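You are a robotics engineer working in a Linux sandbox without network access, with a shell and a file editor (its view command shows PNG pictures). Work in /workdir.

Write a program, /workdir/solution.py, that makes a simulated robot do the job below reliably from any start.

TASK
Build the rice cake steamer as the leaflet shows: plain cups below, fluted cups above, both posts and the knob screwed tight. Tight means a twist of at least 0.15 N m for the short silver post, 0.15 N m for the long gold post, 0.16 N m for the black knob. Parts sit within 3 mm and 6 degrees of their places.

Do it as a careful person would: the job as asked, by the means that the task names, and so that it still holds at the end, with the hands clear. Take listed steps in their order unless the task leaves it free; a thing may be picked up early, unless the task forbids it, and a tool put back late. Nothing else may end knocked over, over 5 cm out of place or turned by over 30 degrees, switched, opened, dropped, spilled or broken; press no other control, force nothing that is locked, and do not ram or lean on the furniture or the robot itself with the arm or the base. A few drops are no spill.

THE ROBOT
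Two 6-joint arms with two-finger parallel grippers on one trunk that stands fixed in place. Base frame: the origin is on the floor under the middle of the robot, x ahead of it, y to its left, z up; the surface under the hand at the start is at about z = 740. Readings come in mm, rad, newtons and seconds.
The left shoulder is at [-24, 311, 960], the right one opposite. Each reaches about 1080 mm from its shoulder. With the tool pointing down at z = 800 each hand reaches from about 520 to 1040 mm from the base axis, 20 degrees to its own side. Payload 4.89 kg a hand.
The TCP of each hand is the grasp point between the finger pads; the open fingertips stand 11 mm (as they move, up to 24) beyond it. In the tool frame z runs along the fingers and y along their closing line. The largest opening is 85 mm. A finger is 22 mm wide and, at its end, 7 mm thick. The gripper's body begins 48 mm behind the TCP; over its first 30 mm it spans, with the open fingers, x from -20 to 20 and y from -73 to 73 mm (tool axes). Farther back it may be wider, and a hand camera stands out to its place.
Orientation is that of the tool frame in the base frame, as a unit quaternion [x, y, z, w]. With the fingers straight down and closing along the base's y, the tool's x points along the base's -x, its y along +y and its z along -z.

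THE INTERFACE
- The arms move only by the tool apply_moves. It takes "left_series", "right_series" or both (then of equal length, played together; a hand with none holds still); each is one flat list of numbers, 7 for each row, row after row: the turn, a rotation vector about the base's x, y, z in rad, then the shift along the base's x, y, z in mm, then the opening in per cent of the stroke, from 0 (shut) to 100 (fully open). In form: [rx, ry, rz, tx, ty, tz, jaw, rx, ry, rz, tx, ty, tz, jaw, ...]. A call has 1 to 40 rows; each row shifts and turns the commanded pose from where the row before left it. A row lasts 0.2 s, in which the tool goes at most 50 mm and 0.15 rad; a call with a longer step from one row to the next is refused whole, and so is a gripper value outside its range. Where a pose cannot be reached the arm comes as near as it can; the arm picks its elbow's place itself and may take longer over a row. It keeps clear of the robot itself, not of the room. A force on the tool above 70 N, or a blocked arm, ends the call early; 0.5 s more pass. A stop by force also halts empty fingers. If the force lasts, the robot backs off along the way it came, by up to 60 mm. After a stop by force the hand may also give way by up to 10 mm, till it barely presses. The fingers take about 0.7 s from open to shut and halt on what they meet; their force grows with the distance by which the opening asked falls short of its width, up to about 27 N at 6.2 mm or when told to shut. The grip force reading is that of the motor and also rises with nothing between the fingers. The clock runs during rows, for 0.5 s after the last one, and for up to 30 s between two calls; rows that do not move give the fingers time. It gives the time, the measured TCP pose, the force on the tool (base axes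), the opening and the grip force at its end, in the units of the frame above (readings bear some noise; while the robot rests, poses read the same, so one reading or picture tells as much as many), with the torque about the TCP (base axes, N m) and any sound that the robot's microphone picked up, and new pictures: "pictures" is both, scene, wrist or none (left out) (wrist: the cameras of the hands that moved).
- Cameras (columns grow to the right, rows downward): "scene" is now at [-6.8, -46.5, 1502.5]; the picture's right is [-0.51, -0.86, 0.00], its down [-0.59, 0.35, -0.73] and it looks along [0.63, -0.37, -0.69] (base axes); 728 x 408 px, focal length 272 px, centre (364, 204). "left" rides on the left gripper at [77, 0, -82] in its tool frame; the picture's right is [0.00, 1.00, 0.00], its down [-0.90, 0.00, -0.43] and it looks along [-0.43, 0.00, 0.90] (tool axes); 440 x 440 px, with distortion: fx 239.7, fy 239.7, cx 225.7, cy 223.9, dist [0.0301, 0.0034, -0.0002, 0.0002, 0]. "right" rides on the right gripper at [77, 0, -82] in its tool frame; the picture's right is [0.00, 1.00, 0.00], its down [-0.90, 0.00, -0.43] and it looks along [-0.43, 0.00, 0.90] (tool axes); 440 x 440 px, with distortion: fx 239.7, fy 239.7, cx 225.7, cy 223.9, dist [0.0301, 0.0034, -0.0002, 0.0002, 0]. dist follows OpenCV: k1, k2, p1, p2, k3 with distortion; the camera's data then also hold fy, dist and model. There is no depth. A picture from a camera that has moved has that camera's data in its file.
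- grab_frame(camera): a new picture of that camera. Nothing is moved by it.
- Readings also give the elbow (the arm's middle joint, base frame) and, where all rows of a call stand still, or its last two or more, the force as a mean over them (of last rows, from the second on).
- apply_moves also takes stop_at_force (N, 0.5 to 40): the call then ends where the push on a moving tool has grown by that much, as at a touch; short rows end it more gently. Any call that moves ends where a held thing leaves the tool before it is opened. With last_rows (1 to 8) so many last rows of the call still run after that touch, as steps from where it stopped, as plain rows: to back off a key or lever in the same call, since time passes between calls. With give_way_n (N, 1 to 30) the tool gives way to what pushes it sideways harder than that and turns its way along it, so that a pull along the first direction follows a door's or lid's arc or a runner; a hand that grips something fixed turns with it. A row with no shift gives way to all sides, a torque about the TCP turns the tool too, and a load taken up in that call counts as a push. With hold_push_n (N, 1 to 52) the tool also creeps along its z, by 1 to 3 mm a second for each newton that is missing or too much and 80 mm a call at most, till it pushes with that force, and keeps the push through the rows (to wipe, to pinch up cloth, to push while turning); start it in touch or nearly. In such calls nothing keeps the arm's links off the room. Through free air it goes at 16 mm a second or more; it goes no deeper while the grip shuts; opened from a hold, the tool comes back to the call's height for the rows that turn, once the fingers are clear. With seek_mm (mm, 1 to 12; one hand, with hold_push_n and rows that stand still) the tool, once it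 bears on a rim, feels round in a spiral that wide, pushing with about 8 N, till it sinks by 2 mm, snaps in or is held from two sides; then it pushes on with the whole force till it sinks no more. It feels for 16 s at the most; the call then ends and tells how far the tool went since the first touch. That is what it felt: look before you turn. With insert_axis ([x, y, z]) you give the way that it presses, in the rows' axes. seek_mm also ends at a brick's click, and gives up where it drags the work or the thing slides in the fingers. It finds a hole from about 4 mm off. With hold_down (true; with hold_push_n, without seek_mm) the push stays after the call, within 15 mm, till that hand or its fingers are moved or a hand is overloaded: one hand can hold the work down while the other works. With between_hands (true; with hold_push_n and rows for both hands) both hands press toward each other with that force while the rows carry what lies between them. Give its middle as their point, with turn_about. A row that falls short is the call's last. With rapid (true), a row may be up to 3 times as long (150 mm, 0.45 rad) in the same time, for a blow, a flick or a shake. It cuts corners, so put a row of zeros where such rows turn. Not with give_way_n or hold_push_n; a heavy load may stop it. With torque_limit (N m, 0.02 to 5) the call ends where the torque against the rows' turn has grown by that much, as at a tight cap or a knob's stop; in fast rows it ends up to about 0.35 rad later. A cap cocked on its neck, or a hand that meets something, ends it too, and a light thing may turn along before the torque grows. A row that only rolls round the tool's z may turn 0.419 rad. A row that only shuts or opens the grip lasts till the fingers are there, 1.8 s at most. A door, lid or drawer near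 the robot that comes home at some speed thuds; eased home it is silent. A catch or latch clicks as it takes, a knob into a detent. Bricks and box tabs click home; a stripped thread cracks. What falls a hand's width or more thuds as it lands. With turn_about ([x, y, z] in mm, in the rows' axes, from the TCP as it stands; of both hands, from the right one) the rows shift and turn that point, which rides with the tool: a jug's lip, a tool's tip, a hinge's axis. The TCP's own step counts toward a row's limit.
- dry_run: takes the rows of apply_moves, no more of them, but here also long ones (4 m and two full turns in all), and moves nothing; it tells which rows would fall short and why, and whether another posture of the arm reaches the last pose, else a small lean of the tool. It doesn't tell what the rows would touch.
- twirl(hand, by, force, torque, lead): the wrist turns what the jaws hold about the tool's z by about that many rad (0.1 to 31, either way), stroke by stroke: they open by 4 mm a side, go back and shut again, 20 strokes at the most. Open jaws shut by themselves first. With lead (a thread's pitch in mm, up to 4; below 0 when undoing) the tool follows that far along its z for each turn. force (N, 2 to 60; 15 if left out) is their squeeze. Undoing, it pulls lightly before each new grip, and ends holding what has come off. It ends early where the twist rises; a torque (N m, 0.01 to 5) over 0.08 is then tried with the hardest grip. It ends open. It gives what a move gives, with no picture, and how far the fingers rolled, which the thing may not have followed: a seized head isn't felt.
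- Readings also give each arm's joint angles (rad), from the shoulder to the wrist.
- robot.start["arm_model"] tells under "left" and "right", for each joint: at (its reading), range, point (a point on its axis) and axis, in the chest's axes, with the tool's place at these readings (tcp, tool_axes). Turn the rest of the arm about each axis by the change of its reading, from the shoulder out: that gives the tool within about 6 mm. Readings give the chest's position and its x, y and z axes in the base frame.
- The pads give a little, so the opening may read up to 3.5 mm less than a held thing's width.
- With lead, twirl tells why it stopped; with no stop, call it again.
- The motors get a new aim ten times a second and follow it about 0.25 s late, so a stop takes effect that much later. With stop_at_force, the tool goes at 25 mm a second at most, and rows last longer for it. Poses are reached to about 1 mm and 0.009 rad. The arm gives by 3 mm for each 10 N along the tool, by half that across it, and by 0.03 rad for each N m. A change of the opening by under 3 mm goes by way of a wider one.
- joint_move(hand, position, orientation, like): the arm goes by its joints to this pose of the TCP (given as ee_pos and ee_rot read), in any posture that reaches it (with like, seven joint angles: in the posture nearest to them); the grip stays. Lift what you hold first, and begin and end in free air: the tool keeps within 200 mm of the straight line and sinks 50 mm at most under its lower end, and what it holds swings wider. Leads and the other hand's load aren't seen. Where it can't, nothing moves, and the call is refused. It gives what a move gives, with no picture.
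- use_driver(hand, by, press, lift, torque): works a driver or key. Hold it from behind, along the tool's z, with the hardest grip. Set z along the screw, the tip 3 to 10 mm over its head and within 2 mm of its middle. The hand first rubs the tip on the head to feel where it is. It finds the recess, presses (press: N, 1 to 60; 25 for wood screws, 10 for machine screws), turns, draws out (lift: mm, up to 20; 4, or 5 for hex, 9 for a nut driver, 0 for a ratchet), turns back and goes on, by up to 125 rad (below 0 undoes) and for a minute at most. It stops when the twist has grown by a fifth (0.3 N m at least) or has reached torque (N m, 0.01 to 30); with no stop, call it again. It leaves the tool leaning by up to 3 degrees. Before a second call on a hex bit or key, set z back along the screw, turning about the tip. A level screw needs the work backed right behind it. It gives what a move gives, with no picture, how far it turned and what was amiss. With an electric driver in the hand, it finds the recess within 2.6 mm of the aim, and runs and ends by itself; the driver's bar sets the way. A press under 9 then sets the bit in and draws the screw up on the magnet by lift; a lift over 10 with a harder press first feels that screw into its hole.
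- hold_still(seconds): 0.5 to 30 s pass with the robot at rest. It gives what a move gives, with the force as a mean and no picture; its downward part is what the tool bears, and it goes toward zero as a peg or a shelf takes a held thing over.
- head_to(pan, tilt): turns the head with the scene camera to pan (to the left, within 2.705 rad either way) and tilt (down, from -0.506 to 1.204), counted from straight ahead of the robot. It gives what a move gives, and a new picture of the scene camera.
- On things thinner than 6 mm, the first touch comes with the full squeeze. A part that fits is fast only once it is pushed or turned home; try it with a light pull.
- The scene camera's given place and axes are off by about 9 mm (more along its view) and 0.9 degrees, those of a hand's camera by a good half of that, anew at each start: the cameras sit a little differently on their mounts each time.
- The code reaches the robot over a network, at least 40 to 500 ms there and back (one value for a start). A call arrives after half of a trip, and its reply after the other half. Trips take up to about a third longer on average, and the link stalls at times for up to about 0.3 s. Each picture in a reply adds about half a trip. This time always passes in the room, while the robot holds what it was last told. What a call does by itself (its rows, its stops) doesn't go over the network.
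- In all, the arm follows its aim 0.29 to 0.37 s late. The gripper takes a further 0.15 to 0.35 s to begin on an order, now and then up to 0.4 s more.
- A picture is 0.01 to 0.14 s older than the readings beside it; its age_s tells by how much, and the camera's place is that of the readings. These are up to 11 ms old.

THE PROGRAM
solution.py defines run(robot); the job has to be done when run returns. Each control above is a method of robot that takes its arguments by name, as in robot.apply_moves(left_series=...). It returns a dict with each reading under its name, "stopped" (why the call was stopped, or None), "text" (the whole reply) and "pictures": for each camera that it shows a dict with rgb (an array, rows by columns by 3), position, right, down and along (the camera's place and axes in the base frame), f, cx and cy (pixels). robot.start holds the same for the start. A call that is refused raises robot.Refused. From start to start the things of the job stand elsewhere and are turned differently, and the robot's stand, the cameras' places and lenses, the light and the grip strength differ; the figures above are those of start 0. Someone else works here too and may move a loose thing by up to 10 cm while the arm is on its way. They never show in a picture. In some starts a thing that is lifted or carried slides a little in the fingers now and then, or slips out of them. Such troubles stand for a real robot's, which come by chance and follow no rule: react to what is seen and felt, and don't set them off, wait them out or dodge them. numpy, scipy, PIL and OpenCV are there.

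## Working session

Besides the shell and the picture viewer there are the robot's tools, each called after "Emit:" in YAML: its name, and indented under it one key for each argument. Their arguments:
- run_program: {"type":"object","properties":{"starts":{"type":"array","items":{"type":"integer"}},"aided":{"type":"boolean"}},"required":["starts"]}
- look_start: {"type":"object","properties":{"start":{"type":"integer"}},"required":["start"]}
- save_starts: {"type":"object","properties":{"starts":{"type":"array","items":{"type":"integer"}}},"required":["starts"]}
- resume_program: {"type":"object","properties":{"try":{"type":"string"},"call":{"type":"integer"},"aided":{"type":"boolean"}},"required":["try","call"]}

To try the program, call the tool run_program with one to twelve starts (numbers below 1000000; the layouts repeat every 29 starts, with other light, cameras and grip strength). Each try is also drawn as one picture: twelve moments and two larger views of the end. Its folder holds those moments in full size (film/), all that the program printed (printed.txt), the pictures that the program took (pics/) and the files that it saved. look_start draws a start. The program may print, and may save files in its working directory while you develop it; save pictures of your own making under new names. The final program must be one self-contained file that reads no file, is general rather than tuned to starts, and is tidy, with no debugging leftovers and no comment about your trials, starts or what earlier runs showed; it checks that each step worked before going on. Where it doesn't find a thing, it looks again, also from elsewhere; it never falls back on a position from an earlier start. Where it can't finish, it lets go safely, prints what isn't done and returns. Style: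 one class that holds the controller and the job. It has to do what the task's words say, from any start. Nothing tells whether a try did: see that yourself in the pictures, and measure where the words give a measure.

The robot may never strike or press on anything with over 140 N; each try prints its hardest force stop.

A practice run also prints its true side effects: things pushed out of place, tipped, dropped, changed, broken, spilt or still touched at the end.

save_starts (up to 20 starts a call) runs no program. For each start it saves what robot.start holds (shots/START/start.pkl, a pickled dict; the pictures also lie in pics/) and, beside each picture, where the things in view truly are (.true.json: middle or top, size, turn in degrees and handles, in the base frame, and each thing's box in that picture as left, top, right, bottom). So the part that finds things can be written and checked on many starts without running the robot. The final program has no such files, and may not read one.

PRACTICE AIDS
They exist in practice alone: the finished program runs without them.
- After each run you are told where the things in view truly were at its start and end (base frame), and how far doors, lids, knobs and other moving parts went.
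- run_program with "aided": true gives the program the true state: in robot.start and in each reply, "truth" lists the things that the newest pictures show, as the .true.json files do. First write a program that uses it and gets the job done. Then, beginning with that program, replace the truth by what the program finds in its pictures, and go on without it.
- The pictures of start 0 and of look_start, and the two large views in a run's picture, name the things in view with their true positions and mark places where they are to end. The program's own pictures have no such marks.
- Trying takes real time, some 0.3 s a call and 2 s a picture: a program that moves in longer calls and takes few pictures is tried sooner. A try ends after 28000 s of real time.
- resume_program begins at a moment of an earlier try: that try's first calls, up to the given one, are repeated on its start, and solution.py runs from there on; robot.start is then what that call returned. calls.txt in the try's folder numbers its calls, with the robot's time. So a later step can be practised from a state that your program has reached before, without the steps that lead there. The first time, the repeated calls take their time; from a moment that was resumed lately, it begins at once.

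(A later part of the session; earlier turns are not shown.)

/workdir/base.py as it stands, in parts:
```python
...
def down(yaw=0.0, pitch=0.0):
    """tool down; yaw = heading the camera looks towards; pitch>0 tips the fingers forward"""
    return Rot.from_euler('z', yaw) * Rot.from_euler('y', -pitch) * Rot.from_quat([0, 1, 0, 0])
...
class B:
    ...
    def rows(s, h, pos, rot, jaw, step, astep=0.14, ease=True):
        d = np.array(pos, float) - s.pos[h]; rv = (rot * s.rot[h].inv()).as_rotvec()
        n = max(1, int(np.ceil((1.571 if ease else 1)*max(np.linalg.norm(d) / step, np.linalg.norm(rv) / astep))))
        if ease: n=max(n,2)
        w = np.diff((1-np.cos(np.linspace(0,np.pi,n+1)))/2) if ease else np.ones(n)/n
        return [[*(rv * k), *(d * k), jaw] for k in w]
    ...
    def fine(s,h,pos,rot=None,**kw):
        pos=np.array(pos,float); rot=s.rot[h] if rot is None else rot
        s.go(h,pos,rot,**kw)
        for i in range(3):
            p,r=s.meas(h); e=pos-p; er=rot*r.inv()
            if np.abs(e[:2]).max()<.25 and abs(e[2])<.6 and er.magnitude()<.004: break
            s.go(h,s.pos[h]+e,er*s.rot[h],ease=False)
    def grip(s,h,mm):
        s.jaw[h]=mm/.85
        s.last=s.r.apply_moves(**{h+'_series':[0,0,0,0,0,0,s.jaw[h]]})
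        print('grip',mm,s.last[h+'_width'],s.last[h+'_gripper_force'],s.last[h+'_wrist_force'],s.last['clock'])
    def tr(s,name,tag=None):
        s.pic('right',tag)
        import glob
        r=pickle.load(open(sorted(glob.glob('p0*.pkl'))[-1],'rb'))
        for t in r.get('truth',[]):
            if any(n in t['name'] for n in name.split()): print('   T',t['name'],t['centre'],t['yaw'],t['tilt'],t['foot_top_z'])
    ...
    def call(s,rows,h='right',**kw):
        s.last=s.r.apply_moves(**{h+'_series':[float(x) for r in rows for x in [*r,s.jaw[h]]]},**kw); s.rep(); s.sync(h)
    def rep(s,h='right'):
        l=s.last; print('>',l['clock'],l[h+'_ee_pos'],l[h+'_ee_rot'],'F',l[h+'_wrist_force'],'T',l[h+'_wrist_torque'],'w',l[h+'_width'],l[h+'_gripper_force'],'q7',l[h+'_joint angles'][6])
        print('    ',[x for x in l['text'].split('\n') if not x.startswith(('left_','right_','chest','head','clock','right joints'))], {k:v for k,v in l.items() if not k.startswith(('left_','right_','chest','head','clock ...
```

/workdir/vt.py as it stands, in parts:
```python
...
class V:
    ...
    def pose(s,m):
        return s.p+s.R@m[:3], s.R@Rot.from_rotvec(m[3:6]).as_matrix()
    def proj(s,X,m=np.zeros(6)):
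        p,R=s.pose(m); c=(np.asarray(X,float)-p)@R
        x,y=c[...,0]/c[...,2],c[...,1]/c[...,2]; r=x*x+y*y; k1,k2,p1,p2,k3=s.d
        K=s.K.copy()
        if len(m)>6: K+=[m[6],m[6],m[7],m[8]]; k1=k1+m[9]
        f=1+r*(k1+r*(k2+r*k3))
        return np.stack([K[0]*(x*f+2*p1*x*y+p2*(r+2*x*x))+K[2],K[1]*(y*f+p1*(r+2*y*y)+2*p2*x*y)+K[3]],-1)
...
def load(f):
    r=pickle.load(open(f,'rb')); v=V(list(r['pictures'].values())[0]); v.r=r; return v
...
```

Emit:
resume_program:
  try: "runs/008_start0"
  call: 78
  aided: true

```text
start 0: the program ran to its end; ended at 256 s after 40 calls; force stops 0; side effects: none; picture: runs/009_start0/film.png
truly, at the start (base frame, mm): steamer water pan middle [783.0, -477.0, 770.0], turned -135.0 degrees; red spacer middle [653.0, -255.0, 752.0], turned 28.0 degrees; five-hole plate middle [933.0, -346.0, 748.0], turned -135.0 degrees; plain silver cup middle [589.0, -329.0, 753.0], turned -47.0 degrees; plain silver cup middle [375.0, -615.0, 753.0], turned 169.0 degrees; plain silver cup middle [483.0, -476.0, 753.0], turned -177.0 degrees; plain silver cup middle [608.0, -462.0, 753.0], turned 49.0 degrees; plain silver cup middle [421.0, -534.0, 753.0], turned 162.0 degrees; five-hole plate middle [892.0, -121.0, 748.0], turned 150.0 degrees; fluted gold cup middle [660.0, -398.0, 753.0], turned 41.0 degrees; fluted gold cup middle [545.0, -410.0, 753.0], turned 20.0 degrees; fluted gold cup middle [526.0, -544.0, 753.0], turned -140.0 degrees; fluted gold cup middle [432.0, -697.0, 753.0], turned 86.0 degrees; fluted gold cup middle [619.0, -809.0, 753.0], turned -21.0 degrees; cone drip cover middle [640.0, -623.0, 759.0], turned 128.0 degrees; short silver post middle [791.0, -247.0, 771.0], turned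 -24.0 degrees
truly, at the end (base frame, mm): steamer water pan middle [784.0, -479.0, 770.0], turned -140.0 degrees; five-hole plate middle [933.0, -346.0, 748.0], turned -135.0 degrees; plain silver cup middle [589.0, -329.0, 753.0], turned -47.0 degrees; plain silver cup middle [483.0, -476.0, 753.0], turned -177.0 degrees; plain silver cup middle [608.0, -462.0, 753.0], turned 49.0 degrees; five-hole plate middle [784.0, -479.0, 780.0], turned 150.0 degrees; fluted gold cup middle [660.0, -398.0, 753.0], turned 41.0 degrees; fluted gold cup middle [545.0, -410.0, 753.0], turned 20.0 degrees; fluted gold cup middle [526.0, -544.0, 753.0], turned -140.0 degrees; fluted gold cup middle [432.0, -697.0, 753.0], turned 86.0 degrees; fluted gold cup middle [619.0, -809.0, 753.0], turned -21.0 degrees; cone drip cover middle [640.0, -623.0, 759.0], turned 128.0 degrees; short silver post middle [784.0, -479.0, 820.0], turned 104.0 degrees; long gold post middle [758.0, -212.0, 776.0], turned -55.0 degrees; black knob middle [754.0, -296.0, 752.0], turned -74.0 degrees; leaflet middle [928.0, -623.0, 873.0], turned -135.0 degrees
02] F [1.6, 4.2, 9.0] T [0.0, 0.08, 0.01] w 21.7 27.5 q7 3.06
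     ['right hand out of reach, approached as far as the arm can: row 1 (row 1: joint 6 at its end (1 is at the shoulder); short by 0.0 mm and 0.105 rad)'] {'right hand out of reach, approached as far as the arm can': 'row 1 (row 1: joint 6 at its end (1 is at the shoulder); short by 0.0 mm and 0.105 rad)', "right joints allow a turn about the tool's z of": [0.0, -6.109]}
   T steamer water pan [784.0, -479.0, 770.0] -140.0 0 [740.0, 801.0]
   T plain silver cup [589.0, -329.0, 753.0] -47.0 0 [740.0, 766.0]
   T plain silver cup [483.0, -476.0, 753.0] -177.0 0 [740.0, 766.0]
   T plain silver cup [608.0, -462.0, 753.0] 49.0 0 [740.0, 766.0]
   T short silver post [784.0, -479.0, 820.0] 104.0 0 [788.0, 851.0]
> 253.0 [782.3, -478.6, 817.4] [0.996, -0.093, 0.003, -0.002] F [1.0, 3.2, 8.4] T [-0.02, 0.07, -0.02] w 21.7 26.3 q7 3.06
     ['right hand out of reach, approached as far as the arm can: row 1 (row 1: joint 6 at its end (1 is at the shoulder); short by 0.0 mm and 0.105 rad)'] {'right hand out of reach, approached as far as the arm can': 'row 1 (row 1: joint 6 at its end (1 is at the shoulder); short by 0.0 mm and 0.105 rad)', "right joints allow a turn about the tool's z of": [0.0, -6.109]}
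   T steamer water pan [784.0, -479.0, 770.0] -140.0 0 [740.0, 801.0]
   T plain silver cup [589.0, -329.0, 753.0] -47.0 0 [740.0, 766.0]
   T plain silver cup [483.0, -476.0, 753.0] -177.0 0 [740.0, 766.0]
   T plain silver cup [608.0, -462.0, 753.0] 49.0 0 [740.0, 766.0]
   T short silver post [784.0, -479.0, 820.0] 104.0 0 [788.0, 851.0]
> 254.0 [782.3, -478.7, 817.4] [0.996, -0.093, 0.003, -0.002] F [1.2, 3.1, 9.7] T [0.0, 0.06, 0.02] w 21.7 27.1 q7 3.06
     ['right hand out of reach, approached as far as the arm can: row 1 (row 1: joint 6 at its end (1 is at the shoulder); short by 0.0 mm and 0.105 rad)'] {'right hand out of reach, approached as far as the arm can': 'row 1 (row 1: joint 6 at its end (1 is at the shoulder); short by 0.0 mm and 0.105 rad)', "right joints allow a turn about the tool's z of": [0.0, -6.109]}
   T steamer water pan [784.0, -479.0, 770.0] -140.0 0 [740.0, 801.0]
   T plain silver cup [589.0, -329.0, 753.0] -47.0 0 [740.0, 766.0]
   T plain silver cup [483.0, -476.0, 753.0] -177.0 0 [740.0, 766.0]
   T plain silver cup [608.0, -462.0, 753.0] 49.0 0 [740.0, 766.0]
   T short silver post [784.0, -479.0, 820.0] 104.0 0 [788.0, 851.0]
grip 33 33.4 0.0 [0.0, -0.2, -0.3] 255.9
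```

```bash
cd /workdir; grep -v "cup\|gold\|\[\] {" $(ls -d runs/* | tail -1)/printed.txt | sed 's/{"right j.*//' | tail -n +20 | cut -c1-220
```

```text
> 233.7 [782.8, -477.8, 821.0] [0.713, 0.701, 0.001, 0.002] F [-0.9, -3.0, 10.2] T [-0.09, 0.18, 0.04] w 21.8 26.3 q7 1.321
   T steamer water pan [783.0, -477.0, 770.0] -140.0 0 [740.0, 801.0]
   T short silver post [783.0, -477.0, 820.0] 161.0 0 [788.0, 851.0]
> 236.1 [782.8, -477.6, 820.9] [0.864, 0.503, 0.0, 0.003] F [-3.4, -2.1, 8.7] T [0.04, 0.06, 0.0] w 21.8 27.1 q7 1.824
   T steamer water pan [783.0, -477.0, 770.0] -140.0 0 [740.0, 801.0]
   T short silver post [783.0, -477.0, 820.0] 132.0 0 [788.0, 851.0]
> 238.4 [782.7, -477.2, 820.6] [0.961, 0.276, 0.002, 0.002] F [-0.4, -0.1, 10.4] T [0.05, 0.11, 0.0] w 21.8 27.4 q7 2.318
   T steamer water pan [783.0, -477.0, 770.0] -140.0 0 [740.0, 801.0]
   T short silver post [783.0, -477.0, 820.0] 104.0 0 [788.0, 851.0]
grip 33 32.9 0.2 [0.6, 0.7, -0.8] 240.2
go [ 0.6 -0.1  1.4] 27 None err [-1.3  0.3 -4.5] [  -0.   -6. 1541.] F [0.1, 0.1, 0.1] T [-0.02, 0.02, -0.01] w 32.9 0.1
grip 0 21.7 27.0 [-0.5, 1.2, 0.5] 244.6
> 246.3 [782.0, -477.0, 817.5] [0.996, -0.093, 0.002, -0.002] F [-2.5, 0.6, 10.2] T [0.01, 0.04, 0.0] w 21.7 26.8 q7 3.063
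> 247.2 [782.2, -477.3, 817.5] [0.996, -0.093, 0.002, -0.002] F [-3.9, 3.7, 10.3] T [-0.01, 0.08, -0.02] w 21.7 26.5 q7 3.063
     ['right hand out of reach, approached as far as the arm can: row 1 (row 1: joint 6 at its end (1 is at the shoulder); short by 0.0 mm and 0.087 rad)'] {'right hand out of reach, approached as far as the arm can': 'r
   T steamer water pan [783.0, -478.0, 770.0] -140.0 0 [740.0, 801.0]
   T short silver post [783.0, -478.0, 820.0] 104.0 0 [788.0, 851.0]
> 248.1 [782.3, -478.3, 817.5] [0.996, -0.093, 0.003, -0.002] F [-1.0, 4.8, 8.7] T [-0.1, 0.07, 0.04] w 21.7 27.1 q7 3.061
     ['right hand out of reach, approached as far as the arm can: row 1 (row 1: joint 6 at its end (1 is at the shoulder); short by 0.0 mm and 0.087 rad)'] {'right hand out of reach, approached as far as the arm can': 'r
   T steamer water pan [784.0, -479.0, 770.0] -140.0 0 [740.0, 801.0]
   T short silver post [784.0, -479.0, 820.0] 104.0 0 [788.0, 851.0]
> 249.1 [782.3, -478.5, 817.5] [0.996, -0.093, 0.003, -0.002] F [0.4, 5.1, 9.6] T [0.01, 0.1, -0.04] w 21.7 26.8 q7 3.061
     ['right hand out of reach, approached as far as the arm can: row 1 (row 1: joint 6 at its end (1 is at the shoulder); short by 0.0 mm and 0.105 rad)'] {'right hand out of reach, approached as far as the arm can': 'r
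   T steamer water pan [784.0, -479.0, 770.0] -140.0 0 [740.0, 801.0]
   T short silver post [784.0, -479.0, 820.0] 104.0 0 [788.0, 851.0]
> 250.1 [782.3, -478.5, 817.5] [0.996, -0.093, 0.003, -0.002] F [1.4, 3.9, 9.3] T [0.03, 0.07, -0.03] w 21.7 26.8 q7 3.06
     ['right hand out of reach, approached as far as the arm can: row 1 (row 1: joint 6 at its end (1 is at the shoulder); short by 0.0 mm and 0.105 rad)'] {'right hand out of reach, approached as far as the arm can': 'r
   T steamer water pan [784.0, -479.0, 770.0] -140.0 0 [740.0, 801.0]
   T short silver post [784.0, -479.0, 820.0] 104.0 0 [788.0, 851.0]
> 251.0 [782.3, -478.6, 817.4] [0.996, -0.093, 0.003, -0.002] F [1.1, 3.3, 9.0] T [-0.02, 0.1, 0.02] w 21.7 27.2 q7 3.06
     ['right hand out of reach, approached as far as the arm can: row 1 (row 1: joint 6 at its end (1 is at the shoulder); short by 0.0 mm and 0.105 rad)'] {'right hand out of reach, approached as far as the arm can': 'r
   T steamer water pan [784.0, -479.0, 770.0] -140.0 0 [740.0, 801.0]
   T short silver post [784.0, -479.0, 820.0] 104.0 0 [788.0, 851.0]
> 252.0 [782.3, -478.6, 817.4] [0.996, -0.093, 0.003, -0.002] F [1.6, 4.2, 9.0] T [0.0, 0.08, 0.01] w 21.7 27.5 q7 3.06
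     ['right hand out of reach, approached as far as the arm can: row 1 (row 1: joint 6 at its end (1 is at the shoulder); short by 0.0 mm and 0.105 rad)'] {'right hand out of reach, approached as far as the arm can': 'r
   T steamer water pan [784.0, -479.0, 770.0] -140.0 0 [740.0, 801.0]
   T short silver post [784.0, -479.0, 820.0] 104.0 0 [788.0, 851.0]
> 253.0 [782.3, -478.6, 817.4] [0.996, -0.093, 0.003, -0.002] F [1.0, 3.2, 8.4] T [-0.02, 0.07, -0.02] w 21.7 26.3 q7 3.06
     ['right hand out of reach, approached as far as the arm can: row 1 (row 1: joint 6 at its end (1 is at the shoulder); short by 0.0 mm and 0.105 rad)'] {'right hand out of reach, approached as far as the arm can': 'r
   T steamer water pan [784.0, -479.0, 770.0] -140.0 0 [740.0, 801.0]
   T short silver post [784.0, -479.0, 820.0] 104.0 0 [788.0, 851.0]
> 254.0 [782.3, -478.7, 817.4] [0.996, -0.093, 0.003, -0.002] F [1.2, 3.1, 9.7] T [0.0, 0.06, 0.02] w 21.7 27.1 q7 3.06
     ['right hand out of reach, approached as far as the arm can: row 1 (row 1: joint 6 at its end (1 is at the shoulder); short by 0.0 mm and 0.105 rad)'] {'right hand out of reach, approached as far as the arm can': 'r
   T steamer water pan [784.0, -479.0, 770.0] -140.0 0 [740.0, 801.0]
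   T short silver post [784.0, -479.0, 820.0] 104.0 0 [788.0, 851.0]
grip 33 33.4 0.0 [0.0, -0.2, -0.3] 255.9
```

```bash
cd /workdir; tail -1 runs/009_start0/calls.txt; sed -i "s/, {k:v for k,v in l.items() if not k.startswith.*$/)/; s/print('    ',\[x for x in l\['text'\]/print('    ',[x[:130] for x in l['text']/" base.py; cat base.py > solution.py; cat >> solution.py <<'E'
def run(robot):
    b=B(robot); Y=-np.pi/4; h='right'; b.jaw[h]=33/.85
    Z=[0]*6
    b.call([[0,0,.4,0,0,0]]*13+[Z])
    b.fine(h,[783.8,-478.7,820.5]); b.grip(h,0)
    b.call([Z]*5,hold_push_n=10)
    for i in range(12):
        b.call([[0,0,-.1,0,0,0]]*4+[Z]*3,hold_push_n=10,torque_limit=.2); b.tr('short water')
        if b.last['stopped']: break
    b.last=robot.hold_still(seconds=1); b.rep()
    for i in range(12):
        b.call([[0,0,-.02,0,0,0]]*3+[Z]*4,hold_push_n=10); b.tr('short water')
E
```

```text
118 255.9 s apply_moves
```

Emit:
resume_program:
  try: "runs/009_start0"
  call: 118
  aided: true

```text
start 0: the program ran to its end; ended at 312 s after 48 calls; force stops 0; side effects: st low post is still touched; picture: runs/010_start0/film.png
truly, at the start (base frame, mm): steamer water pan middle [783.0, -477.0, 770.0], turned -135.0 degrees; red spacer middle [653.0, -255.0, 752.0], turned 28.0 degrees; five-hole plate middle [933.0, -346.0, 748.0], turned -135.0 degrees; plain silver cup middle [589.0, -329.0, 753.0], turned -47.0 degrees; plain silver cup middle [375.0, -615.0, 753.0], turned 169.0 degrees; plain silver cup middle [483.0, -476.0, 753.0], turned -177.0 degrees; plain silver cup middle [608.0, -462.0, 753.0], turned 49.0 degrees; plain silver cup middle [421.0, -534.0, 753.0], turned 162.0 degrees; five-hole plate middle [892.0, -121.0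, 748.0], turned 150.0 degrees; fluted gold cup middle [660.0, -398.0, 753.0], turned 41.0 degrees; fluted gold cup middle [545.0, -410.0, 753.0], turned 20.0 degrees; fluted gold cup middle [526.0, -544.0, 753.0], turned -140.0 degrees; fluted gold cup middle [432.0, -697.0, 753.0], turned 86.0 degrees; fluted gold cup middle [619.0, -809.0, 753.0], turned -21.0 degrees; cone drip cover middle [640.0, -623.0, 759.0], turned 128.0 degrees; short silver post middle [791.0, -247.0, 771.0], turned -24.0 degrees
truly, at the end (base frame, mm): steamer water pan middle [786.0, -479.0, 770.0], turned -138.0 degrees; five-hole plate middle [933.0, -346.0, 748.0], turned -135.0 degrees; plain silver cup middle [589.0, -329.0, 753.0], turned -47.0 degrees; plain silver cup middle [483.0, -476.0, 753.0], turned -177.0 degrees; plain silver cup middle [608.0, -462.0, 753.0], turned 49.0 degrees; five-hole plate middle [786.0, -478.0, 780.0], turned 151.0 degrees; fluted gold cup middle [660.0, -398.0, 753.0], turned 41.0 degrees; fluted gold cup middle [545.0, -410.0, 753.0], turned 20.0 degrees; fluted gold cup middle [526.0, -544.0, 753.0], turned -140.0 degrees; fluted gold cup middle [432.0, -697.0, 753.0], turned 86.0 degrees; fluted gold cup middle [619.0, -809.0, 753.0], turned -21.0 degrees; cone drip cover middle [640.0, -623.0, 759.0], turned 128.0 degrees; short silver post middle [786.0, -479.0, 819.0], turned -45.0 degrees; long gold post middle [758.0, -212.0, 776.0], turned -55.0 degrees; black knob middle [754.0, -296.0, 752.0], turned -74.0 degrees; leaflet middle [928.0, -623.0, 873.0], turned -135.0 degrees
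-138.0 0 [740.0, 801.0]
   T short silver post [785.0, -479.0, 819.0] -43.0 0 [788.0, 851.0]
> 294.2 [785.4, -479.3, 815.5] [0.649, 0.76, 0.0, 0.003] F [-3.7, 0.6, 11.1] T [-0.01, 0.08, 0.11] w 21.6 27.3 q7 1.148
     []
   T steamer water pan [785.0, -479.0, 770.0] -138.0 0 [740.0, 801.0]
   T short silver post [785.0, -479.0, 819.0] -44.0 0 [788.0, 851.0]
> 296.4 [785.4, -479.3, 815.1] [0.672, 0.74, 0.001, 0.001] F [-2.8, 1.0, 10.2] T [-0.03, 0.04, 0.13] w 22.1 26.8 q7 1.208
     []
   T steamer water pan [785.0, -479.0, 770.0] -138.0 0 [740.0, 801.0]
   T short silver post [785.0, -479.0, 819.0] -44.0 0 [788.0, 851.0]
> 298.6 [785.3, -479.0, 814.9] [0.695, 0.719, 0.001, 0.003] F [-1.9, 0.7, 10.3] T [0.01, 0.06, 0.08] w 22.1 26.7 q7 1.271
     []
   T steamer water pan [786.0, -479.0, 770.0] -138.0 0 [740.0, 801.0]
   T short silver post [786.0, -479.0, 819.0] -44.0 0 [788.0, 851.0]
> 300.8 [785.5, -479.0, 814.5] [0.717, 0.697, 0.0, -0.001] F [-1.8, -0.2, 10.1] T [0.04, 0.05, 0.09] w 22.1 26.6 q7 1.332
     []
   T steamer water pan [786.0, -479.0, 770.0] -138.0 0 [740.0, 801.0]
   T short silver post [786.0, -479.0, 819.0] -44.0 0 [788.0, 851.0]
> 303.0 [785.4, -479.4, 814.1] [0.738, 0.675, 0.0, 0.0] F [-3.3, -0.3, 10.3] T [0.0, 0.09, 0.08] w 22.1 26.3 q7 1.393
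     []
   T steamer water pan [786.0, -479.0, 770.0] -138.0 0 [740.0, 801.0]
   T short silver post [786.0, -479.0, 819.0] -44.0 0 [788.0, 851.0]
> 305.1 [785.4, -479.5, 813.7] [0.756, 0.654, 0.0, 0.001] F [-2.4, 0.2, 10.7] T [0.07, 0.12, 0.09] w 21.8 27.3 q7 1.449
     []
   T steamer water pan [786.0, -479.0, 770.0] -138.0 0 [740.0, 801.0]
   T short silver post [786.0, -479.0, 819.0] -45.0 0 [788.0, 851.0]
> 307.3 [785.2, -479.2, 813.2] [0.776, 0.631, 0.0, 0.002] F [0.2, -0.6, 10.1] T [0.02, 0.08, 0.02] w 21.8 26.9 q7 1.511
     []
   T steamer water pan [786.0, -479.0, 770.0] -138.0 0 [740.0, 801.0]
   T short silver post [786.0, -479.0, 819.0] -45.0 0 [788.0, 851.0]
> 309.5 [785.2, -479.4, 812.9] [0.795, 0.606, 0.0, 0.002] F [-3.1, 0.5, 9.2] T [-0.04, 0.1, 0.08] w 21.8 26.6 q7 1.573
     []
   T steamer water pan [786.0, -479.0, 770.0] -138.0 0 [740.0, 801.0]
   T short silver post [786.0, -479.0, 819.0] -45.0 0 [788.0, 851.0]
> 311.7 [785.4, -479.5, 812.7] [0.814, 0.581, -0.001, 0.002] F [-2.8, 0.4, 9.8] T [0.04, 0.12, 0.1] w 21.2 26.8 q7 1.634
     []
   T steamer water pan [786.0, -479.0, 770.0] -138.0 0 [740.0, 801.0]
   T short silver post [786.0, -479.0, 819.0] -45.0 0 [788.0, 851.0]
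```

```bash
cd /workdir; grep -v "^go\|^ *\[\]$" $(ls -d runs/* | tail -1)/printed.txt | sed 's/T steamer water pan/pan/; s/T short silver post/post/; s/0 \[7[0-9.]*, 8[0-9.]*\]//; s/\] \[[-0-9., ]*\] F/] F/' | tr -d '\n' | sed 's/>/\n>/g; s/  */ /g'
```

```text
> 258.9 [780.7, -479.9, 813.0] F [0.3, 0.0, -0.5] T [-0.02, -0.02, -0.01] w 33.1 0.1 q7 -2.126grip 0 22.0 26.6 [-1.6, 0.5, 1.6] 264.8
> 266.4 [783.9, -479.2, 820.6] F [-3.5, 0.2, 9.8] T [-0.03, 0.07, 0.04] w 22.0 27.5 q7 -2.122
> 268.5 [783.7, -479.2, 820.5] F [-4.2, 0.8, 11.1] T [0.03, 0.12, 0.02] w 22.0 27.0 q7 -1.728 pan [784.0, -478.0, 770.0] -140.0 post [784.0, -478.0, 820.0] 81.0 
> 270.7 [784.1, -479.3, 820.5] F [-3.3, 0.5, 10.0] T [0.06, 0.15, 0.0] w 22.0 27.7 q7 -1.328 pan [784.0, -478.0, 770.0] -140.0 post [784.0, -478.0, 820.0] 58.0 
> 272.9 [783.9, -479.1, 820.4] F [-4.2, -0.1, 9.8] T [0.01, 0.09, -0.01] w 22.0 27.1 q7 -0.925 pan [785.0, -478.0, 770.0] -140.0 post [785.0, -478.0, 820.0] 35.0 
> 275.1 [783.8, -478.8, 820.3] F [-0.7, 2.7, 10.9] T [0.0, 0.08, 0.04] w 22.0 26.9 q7 -0.525 pan [785.0, -478.0, 770.0] -140.0 post [785.0, -478.0, 820.0] 12.0 
> 277.3 [784.0, -478.2, 819.9] F [-2.4, 2.9, 11.4] T [0.13, 0.01, 0.03] w 22.0 26.7 q7 -0.126 pan [785.0, -478.0, 770.0] -140.0 post [785.0, -478.0, 819.0] -11.0 
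> 279.8 [784.1, -478.1, 819.8] F [-1.4, 2.5, 9.8] T [0.01, 0.09, 0.07] w 22.0 27.1 q7 0.272 pan [785.0, -479.0, 770.0] -140.0 post [785.0, -479.0, 819.0] -34.0 
> 282.4 [785.0, -478.9, 817.8] F [1.0, 0.7, 9.8] T [0.01, -0.01, 0.06] w 21.6 26.8 q7 0.674 pan [785.0, -479.0, 770.0] -140.0 post [785.0, -479.0, 819.0] -35.0 
> 283.9 [784.7, -479.2, 817.1] F [-0.6, -0.9, 0.1] T [-0.05, -0.03, -0.08] w 21.6 26.7 q7 0.915 ['stopped in row 4 (right hand): the torque grew by the amount asked; the commanded pose is now the measured one'] pan [785.0, -479.0, 770.0] -137.0 post [785.0, -479.0, 819.0] -41.0 
> 285.5 [784.7, -479.2, 817.1] F [0.5, -0.4, 0.2] T [0.0, -0.03, -0.04] w 21.6 26.9 q7 0.913
> 287.6 [785.0, -479.3, 816.8] F [-2.8, 0.7, 10.0] T [0.03, 0.12, 0.21] w 21.6 26.4 q7 0.967 pan [785.0, -479.0, 770.0] -138.0 post [785.0, -479.0, 819.0] -42.0 
> 289.8 [785.3, -479.5, 816.7] F [-0.3, -1.0, 9.2] T [0.03, 0.1, 0.11] w 21.6 27.1 q7 1.026 pan [785.0, -479.0, 770.0] -138.0 post [785.0, -479.0, 819.0] -43.0 
> 291.9 [785.3, -479.4, 816.3] F [0.8, -1.2, 8.8] T [0.04, 0.1, 0.16] w 21.6 27.2 q7 1.089 pan [785.0, -479.0, 770.0] -138.0 post [785.0, -479.0, 819.0] -43.0 
> 294.2 [785.4, -479.3, 815.5] F [-3.7, 0.6, 11.1] T [-0.01, 0.08, 0.11] w 21.6 27.3 q7 1.148 pan [785.0, -479.0, 770.0] -138.0 post [785.0, -479.0, 819.0] -44.0 
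> 296.4 [785.4, -479.3, 815.1] F [-2.8, 1.0, 10.2] T [-0.03, 0.04, 0.13] w 22.1 26.8 q7 1.208 pan [785.0, -479.0, 770.0] -138.0 post [785.0, -479.0, 819.0] -44.0 
> 298.6 [785.3, -479.0, 814.9] F [-1.9, 0.7, 10.3] T [0.01, 0.06, 0.08] w 22.1 26.7 q7 1.271 pan [786.0, -479.0, 770.0] -138.0 post [786.0, -479.0, 819.0] -44.0 
> 300.8 [785.5, -479.0, 814.5] F [-1.8, -0.2, 10.1] T [0.04, 0.05, 0.09] w 22.1 26.6 q7 1.332 pan [786.0, -479.0, 770.0] -138.0 post [786.0, -479.0, 819.0] -44.0 
> 303.0 [785.4, -479.4, 814.1] F [-3.3, -0.3, 10.3] T [0.0, 0.09, 0.08] w 22.1 26.3 q7 1.393 pan [786.0, -479.0, 770.0] -138.0 post [786.0, -479.0, 819.0] -44.0 
> 305.1 [785.4, -479.5, 813.7] F [-2.4, 0.2, 10.7] T [0.07, 0.12, 0.09] w 21.8 27.3 q7 1.449 pan [786.0, -479.0, 770.0] -138.0 post [786.0, -479.0, 819.0] -45.0 
> 307.3 [785.2, -479.2, 813.2] F [0.2, -0.6, 10.1] T [0.02, 0.08, 0.02] w 21.8 26.9 q7 1.511 pan [786.0, -479.0, 770.0] -138.0 post [786.0, -479.0, 819.0] -45.0 
> 309.5 [785.2, -479.4, 812.9] F [-3.1, 0.5, 9.2] T [-0.04, 0.1, 0.08] w 21.8 26.6 q7 1.573 pan [786.0, -479.0, 770.0] -138.0 post [786.0, -479.0, 819.0] -45.0 
> 311.7 [785.4, -479.5, 812.7] F [-2.8, 0.4, 9.8] T [0.04, 0.12, 0.1] w 21.2 26.8 q7 1.634 pan [786.0, -479.0, 770.0] -138.0 post [786.0, -479.0, 819.0] -45.0 
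```

```bash
cd /workdir; tail -1 runs/010_start0/calls.txt; cat > short.sh <<'E'
grep -v "^go\|^ *\[\]$" $(ls -d runs/* | tail -1)/printed.txt | sed 's/T steamer water pan/pan/; s/T short silver post/post/; s/0 \[7[0-9.]*, 8[0-9.]*\]//; s/\] \[[-0-9., ]*\] F/] F/; s/\.0\([], ]\)/\1/g; s/(right hand)//; s/; the commanded pose.*//' | tr -d '\n' | sed 's/>/\n>/g; s/  */ /g'; echo; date
E
cat base.py > solution.py; cat >> solution.py <<'E'
def run(robot):
    b=B(robot); Y=-np.pi/4; h='right'; b.jaw[h]=33/.85
    Z=[0]*6
    for P in (0,2,4,6):
        print('> PUSH',P)
        b.grip(h,33); b.call([[0,0,0,0,0,4]]); b.fine(h,[785.6,-478.8,821],down(Y+.5)); b.grip(h,0)
        kw=dict(hold_push_n=P) if P else {}
        b.call([Z]*5,**kw)
        for i in range(4):
            b.call([[0,0,-.05,0,0,0]]*4,**kw); b.tr('short water')
        b.call([[0,0,-.05,0,0,0]]*8,torque_limit=.17,**kw); b.tr('short water')
    b.grip(h,33); b.call([[0,0,0,0,0,4]]); b.fine(h,[785.6,-478.8,821],down(Y+.5))
    b.last=robot.twirl(hand=h,by=2,force=60,lead=1.0,torque=.25); b.rep(); b.tr('short water')
E
echo
```

```text
166 311.7 s grab_frame
```

Emit:
resume_program:
  try: "runs/010_start0"
  call: 166
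  aided: true

```text
start 0: the program ran to its end; ended at 413 s after 78 calls; force stops 0; side effects: none; picture: runs/011_start0/film.png
truly, at the start (base frame, mm): steamer water pan middle [783.0, -477.0, 770.0], turned -135.0 degrees; red spacer middle [653.0, -255.0, 752.0], turned 28.0 degrees; five-hole plate middle [933.0, -346.0, 748.0], turned -135.0 degrees; plain silver cup middle [589.0, -329.0, 753.0], turned -47.0 degrees; plain silver cup middle [375.0, -615.0, 753.0], turned 169.0 degrees; plain silver cup middle [483.0, -476.0, 753.0], turned -177.0 degrees; plain silver cup middle [608.0, -462.0, 753.0], turned 49.0 degrees; plain silver cup middle [421.0, -534.0, 753.0], turned 162.0 degrees; five-hole plate middle [892.0, -121.0, 748.0], turned 150.0 degrees; fluted gold cup middle [660.0, -398.0, 753.0], turned 41.0 degrees; fluted gold cup middle [545.0, -410.0, 753.0], turned 20.0 degrees; fluted gold cup middle [526.0, -544.0, 753.0], turned -140.0 degrees; fluted gold cup middle [432.0, -697.0, 753.0], turned 86.0 degrees; fluted gold cup middle [619.0, -809.0, 753.0], turned -21.0 degrees; cone drip cover middle [640.0, -623.0, 759.0], turned 128.0 degrees; short silver post middle [791.0, -247.0, 771.0], turned -24.0 degrees
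truly, at the end (base frame, mm): steamer water pan middle [786.0, -479.0, 770.0], turned -72.0 degrees; five-hole plate middle [933.0, -346.0, 748.0], turned -135.0 degrees; plain silver cup middle [589.0, -329.0, 753.0], turned -47.0 degrees; plain silver cup middle [483.0, -476.0, 753.0], turned -177.0 degrees; plain silver cup middle [608.0, -462.0, 753.0], turned 49.0 degrees; five-hole plate middle [785.0, -479.0, 780.0], turned -143.0 degrees; fluted gold cup middle [660.0, -398.0, 753.0], turned 41.0 degrees; fluted gold cup middle [545.0, -410.0, 753.0], turned 20.0 degrees; fluted gold cup middle [526.0, -544.0, 753.0], turned -140.0 degrees; fluted gold cup middle [432.0, -697.0, 753.0], turned 86.0 degrees; fluted gold cup middle [619.0, -809.0, 753.0], turned -21.0 degrees; cone drip cover middle [640.0, -623.0, 759.0], turned 128.0 degrees; short silver post middle [786.0, -479.0, 819.0], turned 18.0 degrees; long gold post middle [758.0, -212.0, 776.0], turned -55.0 degrees; black knob middle [754.0, -296.0, 752.0], turned -74.0 degrees; leaflet middle [928.0, -623.0, 873.0], turned -135.0 degrees
] [ 3. -5. -7.] F [-0.3, 0.4, 0.1] T [-0.03, -0.01, 0.02] w 33.3 0.1
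grip 0 22.0 26.4 [-0.1, 0.2, 0.2] 385.2
> 386.9 [784.8, -478.9, 821.2] [0.141, 0.99, 0.002, 0.002] F [-1.7, -0.1, 6.3] T [-0.04, 0.05, 0.03] w 22.0 27.6 q7 0.016
     []
> 388.4 [785.7, -479.0, 820.4] [0.237, 0.972, 0.001, 0.001] F [0.0, -0.1, 5.6] T [-0.03, 0.03, 0.11] w 21.4 26.7 q7 0.211
     []
   T steamer water pan [785.0, -479.0, 770.0] 76.0 0 [740.0, 801.0]
   T short silver post [785.0, -479.0, 819.0] 167.0 0 [788.0, 851.0]
> 389.9 [785.4, -478.9, 819.9] [0.332, 0.943, 0.0, 0.002] F [1.8, -1.4, 5.0] T [-0.06, -0.03, 0.18] w 21.4 26.2 q7 0.412
     []
   T steamer water pan [785.0, -479.0, 770.0] 75.0 0 [740.0, 801.0]
   T short silver post [785.0, -479.0, 819.0] 166.0 0 [788.0, 851.0]
> 391.5 [785.4, -478.9, 819.7] [0.423, 0.906, -0.001, 0.002] F [0.4, 0.3, 6.8] T [-0.04, 0.03, 0.25] w 21.4 26.8 q7 0.606
     []
   T steamer water pan [785.0, -478.0, 770.0] 67.0 0 [740.0, 801.0]
   T short silver post [785.0, -478.0, 819.0] 158.0 0 [788.0, 851.0]
> 393.1 [785.3, -478.7, 819.5] [0.511, 0.859, 0.0, 0.001] F [0.1, -1.2, 4.0] T [-0.04, -0.06, 0.21] w 21.4 26.8 q7 0.808
     []
   T steamer water pan [785.0, -478.0, 770.0] 58.0 0 [740.0, 801.0]
   T short silver post [785.0, -478.0, 819.0] 148.0 0 [788.0, 851.0]
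> 395.5 [785.3, -479.2, 819.2] [0.672, 0.74, 0.001, 0.003] F [-0.7, 0.3, 5.0] T [-0.09, 0.05, 0.21] w 21.4 27.0 q7 1.208
     []
   T steamer water pan [785.0, -479.0, 770.0] 36.0 0 [740.0, 801.0]
   T short silver post [785.0, -479.0, 819.0] 127.0 0 [788.0, 851.0]
grip 33 32.3 0.0 [-0.3, 0.6, 0.2] 397.3
> 398.2 [785.2, -479.0, 821.4] [0.672, 0.74, 0.001, 0.003] F [-0.7, -0.1, 0.6] T [-0.02, -0.02, 0.01] w 33.0 0.1 q7 1.21
     []
go [ 0.4  0.2 -0.4] 15 None err [-1.   0.5  0.1] [-4.  3. -6.] F [0.5, 0.6, 0.3] T [0.01, 0.01, 0.01] w 33.0 0.0
go [ 1.  -0.5 -0.1] 2 None err [-1.3  0.1  0.8] [-2.  2. -5.] F [0.5, 1.2, 0.2] T [-0.04, -0.02, -0.02] w 33.0 0.0
go [ 0.3  0.4 -0.7] 2 None err [-0.7 -0.7  0.4] [ 0.  2. -5.] F [-0.3, -0.3, -0.3] T [0.05, 0.01, -0.01] w 33.0 0.1
go [-0.6  0.8  0.4] 2 None err [-1.2  0.2  0.3] [-5.  5. -4.] F [0.6, -0.1, 0.6] T [0.0, 0.0, 0.03] w 33.0 0.0
> 413.4 [785.8, -478.9, 820.9] [0.909, 0.416, -0.001, 0.0] F [0.4, -0.1, -0.6] T [-0.03, -0.01, -0.01] w 33.6 0.1 q7 2.018
     ['fingers rolled: 2.007', 'strokes: 2']
   T steamer water pan [786.0, -479.0, 770.0] -72.0 0 [740.0, 801.0]
   T short silver post [786.0, -479.0, 819.0] 18.0 0 [788.0, 851.0]
```

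```bash
cd /workdir; bash short.sh
```

```text
> PUSH 0grip 33 33 0.1 [1, -0.2, 0] 313.3
> 314.2 [785.6, -478.9, 811.6] F [0.5, 0.5, 0] T [0.01, 0.02, 0.03] w 33 0.1 q7 1.641grip 0 21.3 26.5 [-0.6, 1.2, 1.4] 321.3
> 323 [785.4, -478.9, 822.1] F [-0.4, 0.1, 0.5] T [0.03, 0.01, 0] w 21.3 27 q7 0.023
> 324.4 [785.7, -479.1, 821.9] F [-0.3, -0.3, 4.3] T [0, 0.03, 0.24] w 21.3 26.9 q7 0.218 pan [786, -479, 770] -145 post [786, -479, 819] -51 
> 326 [785.9, -479.4, 821.8] F [0.1, -0.2, 2.6] T [-0.01, 0, 0.17] w 21.3 27.4 q7 0.414 pan [786, -480, 770] -154 post [786, -480, 819] -61 
> 327.6 [785.1, -478.8, 821.6] F [-0.1, 0.6, 3.1] T [0.01, -0.02, 0.17] w 21.3 27.3 q7 0.614 pan [785, -479, 770] -164 post [785, -479, 819] -71 
> 329.1 [784.9, -478.6, 821.5] F [-1.1, -0.4, 2.8] T [-0.01, 0, 0.14] w 21.3 26.5 q7 0.819 pan [785, -479, 770] -174 post [785, -479, 819] -81 
> 331.5 [784.8, -478.6, 821.3] F [-0.7, -0.2, 1.1] T [0.06, -0.01, 0.13] w 21.3 26.8 q7 1.216 pan [785, -479, 770] 164 post [785, -479, 819] -103 
> PUSH 2grip 33 33.5 0.1 [-0.1, 0.5, -0.4] 332.9
> 333.8 [784.9, -478.7, 825.2] F [0.1, 0.4, 0.1] T [-0.01, 0.01, -0.01] w 33.5 0 q7 1.218grip 0 21.8 26.1 [-1, -1.9, 0.3] 342.2
> 343.9 [786.1, -479, 822] F [-0.2, -0.4, 2] T [-0.01, 0, -0.04] w 21.8 26.4 q7 0.023
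> 345.4 [786.1, -479.1, 821.8] F [0.6, -0.8, 2.4] T [0, 0.05, 0.15] w 21.4 27.1 q7 0.216 pan [785, -479, 770] 163 post [785, -479, 819] -105 
> 347 [785.9, -479.1, 821.5] F [0.1, 0.1, 2.5] T [-0.02, 0, 0.15] w 21.4 27.5 q7 0.417 pan [785, -478, 770] 161 post [785, -478, 819] -107 
> 348.6 [785.9, -479, 821.4] F [0.2, 0.4, 2.4] T [-0.08, -0.03, 0.15] w 21.4 26.5 q7 0.618 pan [785, -478, 770] 152 post [785, -478, 819] -116 
> 350.1 [786.1, -479.2, 821.4] F [1.6, 0.1, -0.5] T [-0.04, -0.07, 0.03] w 21.4 26.6 q7 0.817 pan [786, -478, 771] 141 post [786, -478, 819] -127 
> 353.3 [786, -478.9, 821.4] F [-0.3, 0.7, 1.2] T [0.08, 0.02, 0.04] w 21.4 26.8 q7 1.222 pan [786, -478, 770] 119 post [786, -478, 819] -149 
> PUSH 4grip 33 33.7 0 [0.3, 0.3, 0.4] 354.7
> 355.6 [786, -478.9, 824.2] F [-0.7, -0.4, 0.5] T [0, -0.01, -0.04] w 33.7 0 q7 1.222grip 0 22.3 26.4 [0.1, 1, 0.2] 364.0
> 365.7 [785, -478.6, 820.7] F [-1.1, 0.7, 3.7] T [0.03, 0, 0] w 22.3 26.6 q7 0.017
> 367.2 [785.4, -478.6, 820.3] F [0.2, 0.5, 4] T [-0.09, 0.02, 0.16] w 21.7 26.8 q7 0.216 pan [786, -479, 770] 119 post [786, -479, 819] -149 
> 368.8 [785.5, -478.8, 820.1] F [-0.5, 0.2, 3.8] T [-0.02, -0.05, 0.18] w 21.7 26.7 q7 0.412 pan [786, -479, 770] 116 post [786, -479, 819] -153 
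> 370.3 [785, -478.9, 820] F [-0.9, 0.4, 5.2] T [-0.02, 0.06, 0.22] w 21.7 26.7 q7 0.616 pan [785, -479, 770] 106 post [785, -479, 819] -163 
> 371.9 [785.1, -479.3, 819.9] F [1.5, -0.2, 2.8] T [-0.12, 0.1, 0.17] w 21.7 26.9 q7 0.815 pan [785, -479, 770] 96 post [785, -479, 819] -173 
> 374.3 [784.7, -478.5, 819.6] F [-0.4, 0, 3.2] T [-0.06, 0.03, 0.16] w 21.7 26.6 q7 1.215 pan [785, -479, 770] 76 post [785, -479, 819] 167 
> PUSH 6grip 33 33.9 0.1 [-0.4, 0.7, -0.4] 375.7
> 376.6 [784.4, -479.5, 821.5] F [-0.6, -0.2, -0.5] T [0, -0.01, 0.01] w 33.9 0.1 q7 1.213grip 0 22 26.4 [-0.1, 0.2, 0.2] 385.2
> 386.9 [784.8, -478.9, 821.2] F [-1.7, -0.1, 6.3] T [-0.04, 0.05, 0.03] w 22 27.6 q7 0.016
> 388.4 [785.7, -479, 820.4] F [0, -0.1, 5.6] T [-0.03, 0.03, 0.11] w 21.4 26.7 q7 0.211 pan [785, -479, 770] 76 post [785, -479, 819] 167 
> 389.9 [785.4, -478.9, 819.9] F [1.8, -1.4, 5] T [-0.06, -0.03, 0.18] w 21.4 26.2 q7 0.412 pan [785, -479, 770] 75 post [785, -479, 819] 166 
> 391.5 [785.4, -478.9, 819.7] F [0.4, 0.3, 6.8] T [-0.04, 0.03, 0.25] w 21.4 26.8 q7 0.606 pan [785, -478, 770] 67 post [785, -478, 819] 158 
> 393.1 [785.3, -478.7, 819.5] F [0.1, -1.2, 4] T [-0.04, -0.06, 0.21] w 21.4 26.8 q7 0.808 pan [785, -478, 770] 58 post [785, -478, 819] 148 
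> 395.5 [785.3, -479.2, 819.2] F [-0.7, 0.3, 5] T [-0.09, 0.05, 0.21] w 21.4 27 q7 1.208 pan [785, -479, 770] 36 post [785, -479, 819] 127 grip 33 32.3 0 [-0.3, 0.6, 0.2] 397.3
> 398.2 [785.2, -479, 821.4] F [-0.7, -0.1, 0.6] T [-0.02, -0.02, 0.01] w 33 0.1 q7 1.21
> 413.4 [785.8, -478.9, 820.9] F [0.4, -0.1, -0.6] T [-0.03, -0.01, -0.01] w 33.6 0.1 q7 2.018 ['fingers rolled: 2.007', 'strokes: 2'] pan [786, -479, 770] -72 post [786, -479, 819] 18 
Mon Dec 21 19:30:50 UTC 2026
```

```bash
cd /workdir
python3 - <<'E'
from vt import *
ims=[]
for n,ax in ((26,0),(28,1),(29,1)):
    v=load(glob.glob(f'runs/005_start0/p{n:03d}*')[0]); d=v.r['last']; R=Rot.from_quat(d['right_ee_rot']).as_matrix()
    a=np.arange(-110,110,.5); z=np.arange(-190,40,.5); X=np.zeros((len(z),len(a),3)); X[...,ax]=a[None]; X[...,2]=z[:,None]
    q=v.proj(X@R.T+d['right_ee_pos']).astype(np.float32); im=cv2.remap(v.rgb,q[...,0],q[...,1],cv2.INTER_CUBIC)
    im=(255*(im/255.)**.6).astype(np.uint8)
    im[20::40,::4]=(255,0,0); im[::4,20::40]=(255,0,0); im[380,:]=(0,0,255); im[:,220]=(0,0,255)
    ims.append(im)
cv2.imwrite('pics/a.png',np.hstack(ims)[...,::-1])
E
cat > solution.py <<'E'
import numpy as np, cv2, pickle
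from scipy.spatial.transform import Rotation as Rot
BASE=np.array([60.,-420,960])
def ori(yaw,pitch): return Rot.from_euler('z', yaw) * Rot.from_euler('y', -pitch) * Rot.from_quat([0, 1, 0, 0])
def stretch(p,yaw,pitch):
    z=ori(yaw,pitch).apply([0,0,1]); w=np.array(p)-242*z-BASE
    q1=np.arctan2(w[1],w[0])-np.arcsin(127/np.hypot(*w[:2])); n=np.array([-np.sin(q1),np.cos(q1),0])
    k=np.cross(z,n); k/=np.linalg.norm(k)
    return np.linalg.norm(w-127*n-100*k)
class C:
    def __init__(s,r): s.r=r; s.l=r.start; s.n=0
    def pose(s):
        R=Rot.from_quat(s.l['right_ee_rot']); y=R.apply([0,1,0]); q=s.l['right_joint angles']
        yaw=np.arctan2(-y[0],y[1]); yaw+=2*np.pi*np.round((q[0]-q[6]-yaw)/2/np.pi)
        z=Rot.from_euler('z',-yaw).apply(R.apply([0,0,1]))
        return np.array(s.l['right_ee_pos']),yaw,np.arctan2(z[0],-z[2]),R
    def go(s,p,yaw,pitch,tag=None,jaw=100):
        p0,y0,t0,R=s.pose(); p=np.array(p,float)
        n=max(2,int(np.ceil(1.6*max(np.linalg.norm(p-p0)/48,np.hypot(yaw-y0,pitch-t0)/.14))))
        w=(1-np.cos(np.linspace(0,np.pi,n+1)))/2; rows=[]
        for a,b in zip(w,w[1:]):
            R2=ori(y0+b*(yaw-y0),t0+b*(pitch-t0)); rows.append([*(R2*R.inv()).as_rotvec(),*((b-a)*(p-p0)),jaw]); R=R2
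        rows+=[[0]*6+[jaw]]*2
        for i in range(0,len(rows),40):
            s.l=s.r.apply_moves(right_series=[float(x) for r in rows[i:i+40] for x in r],**({'pictures':'wrist'} if tag and i+40>=len(rows) else {}))
        e=np.linalg.norm(s.pose()[0]-p)
        if e>4 or s.l['stopped'] or 'reach' in s.l['text']: print(tag,round(e),round(stretch(p,yaw,pitch)),s.l['stopped'],[l[:150] for l in s.l['text'].split('\n') if 'reach' in l])
        if tag:
            if 'right' not in s.l['pictures']: print('nopic'); return
            s.n+=1; pickle.dump(s.l,open(f'p{s.n:03d}_{tag}.pkl','wb'))
            for t in s.l['truth']: s.T[t['name'],tuple(t['centre'])]=t
    def view(s,T,d,yaw,pitch,tag):
        while True:
            R=ori(yaw,pitch); p=np.array(T)-R.apply([77-d*np.sin(.147),0,-82+d*np.cos(.147)])
            if stretch(p,yaw,pitch)<800: break
            pitch+=.05
        s.go(p,yaw,pitch,tag)
def run(robot):
    c=C(robot); c.T={}
    p=np.array(robot.start['left_ee_pos']); d=(np.array([450,300,1080])-p)/12
    c.l=robot.apply_moves(left_series=[0,0,0,*map(float,d),100]*12)
    for r,a in ((480,-35),(480,5),(720,-30),(720,-5),(720,20),(950,12)):
        a=np.radians(a); c.view([60+r*np.cos(a),-420+r*np.sin(a),740],400,a,-.15,'survey')
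    def get(n): return sorted([np.array(k[1]) for k in c.T if k[0]==n],key=lambda p:np.hypot(*(p-BASE)[:2]))
    P=get('five-hole plate')[0]; a=np.arctan2(P[1]+420,P[0]-60)
    for dy,pt,dd in ((0,0,230),(1.3,0,230),(0,.5,250),(-1.3,0,230)):
        c.view(P,dd,a+dy,pt,'cal')
    for n in ('five-hole plate','short silver post','long gold post','black knob','red spacer','plain silver cup','fluted gold cup','cone drip cover','steamer water pan'):
        g=get(n)
        if not g: print('missing',n); continue
        P=g[-1]; p=np.array([P[0],P[1],865.]); yaw=-.6; pitch=0
        if stretch([P[0],P[1],770],yaw,0)>805:
            yaw=np.arctan2(P[1]+420,P[0]-60)+.25-np.pi
            while stretch([P[0],P[1],765],yaw,pitch)>803: pitch-=.03
            p=np.array([P[0],P[1],765])-ori(yaw,pitch).apply([0,0,100]); print('far',n,P,pitch)
            c.go(c.pose()[0]*[1,1,0]+[0,0,930],*c.pose()[1:3]); c.go([800,-300,930],yaw,pitch); c.go(p+[-20,0,40],yaw,pitch)
            c.go(p,yaw,pitch,n.replace(' ','_')); print(c.l['right_joint angles']); c.go(p+[-20,0,40],yaw,pitch); c.go([800,-300,930],yaw,pitch); c.go([800,-300,930],-.6,0)
        else: c.go(p,yaw,pitch,n.replace(' ','_'))
    pickle.dump(c.T,open('truth.pkl','wb'))
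E
```

```text
(no output)
```

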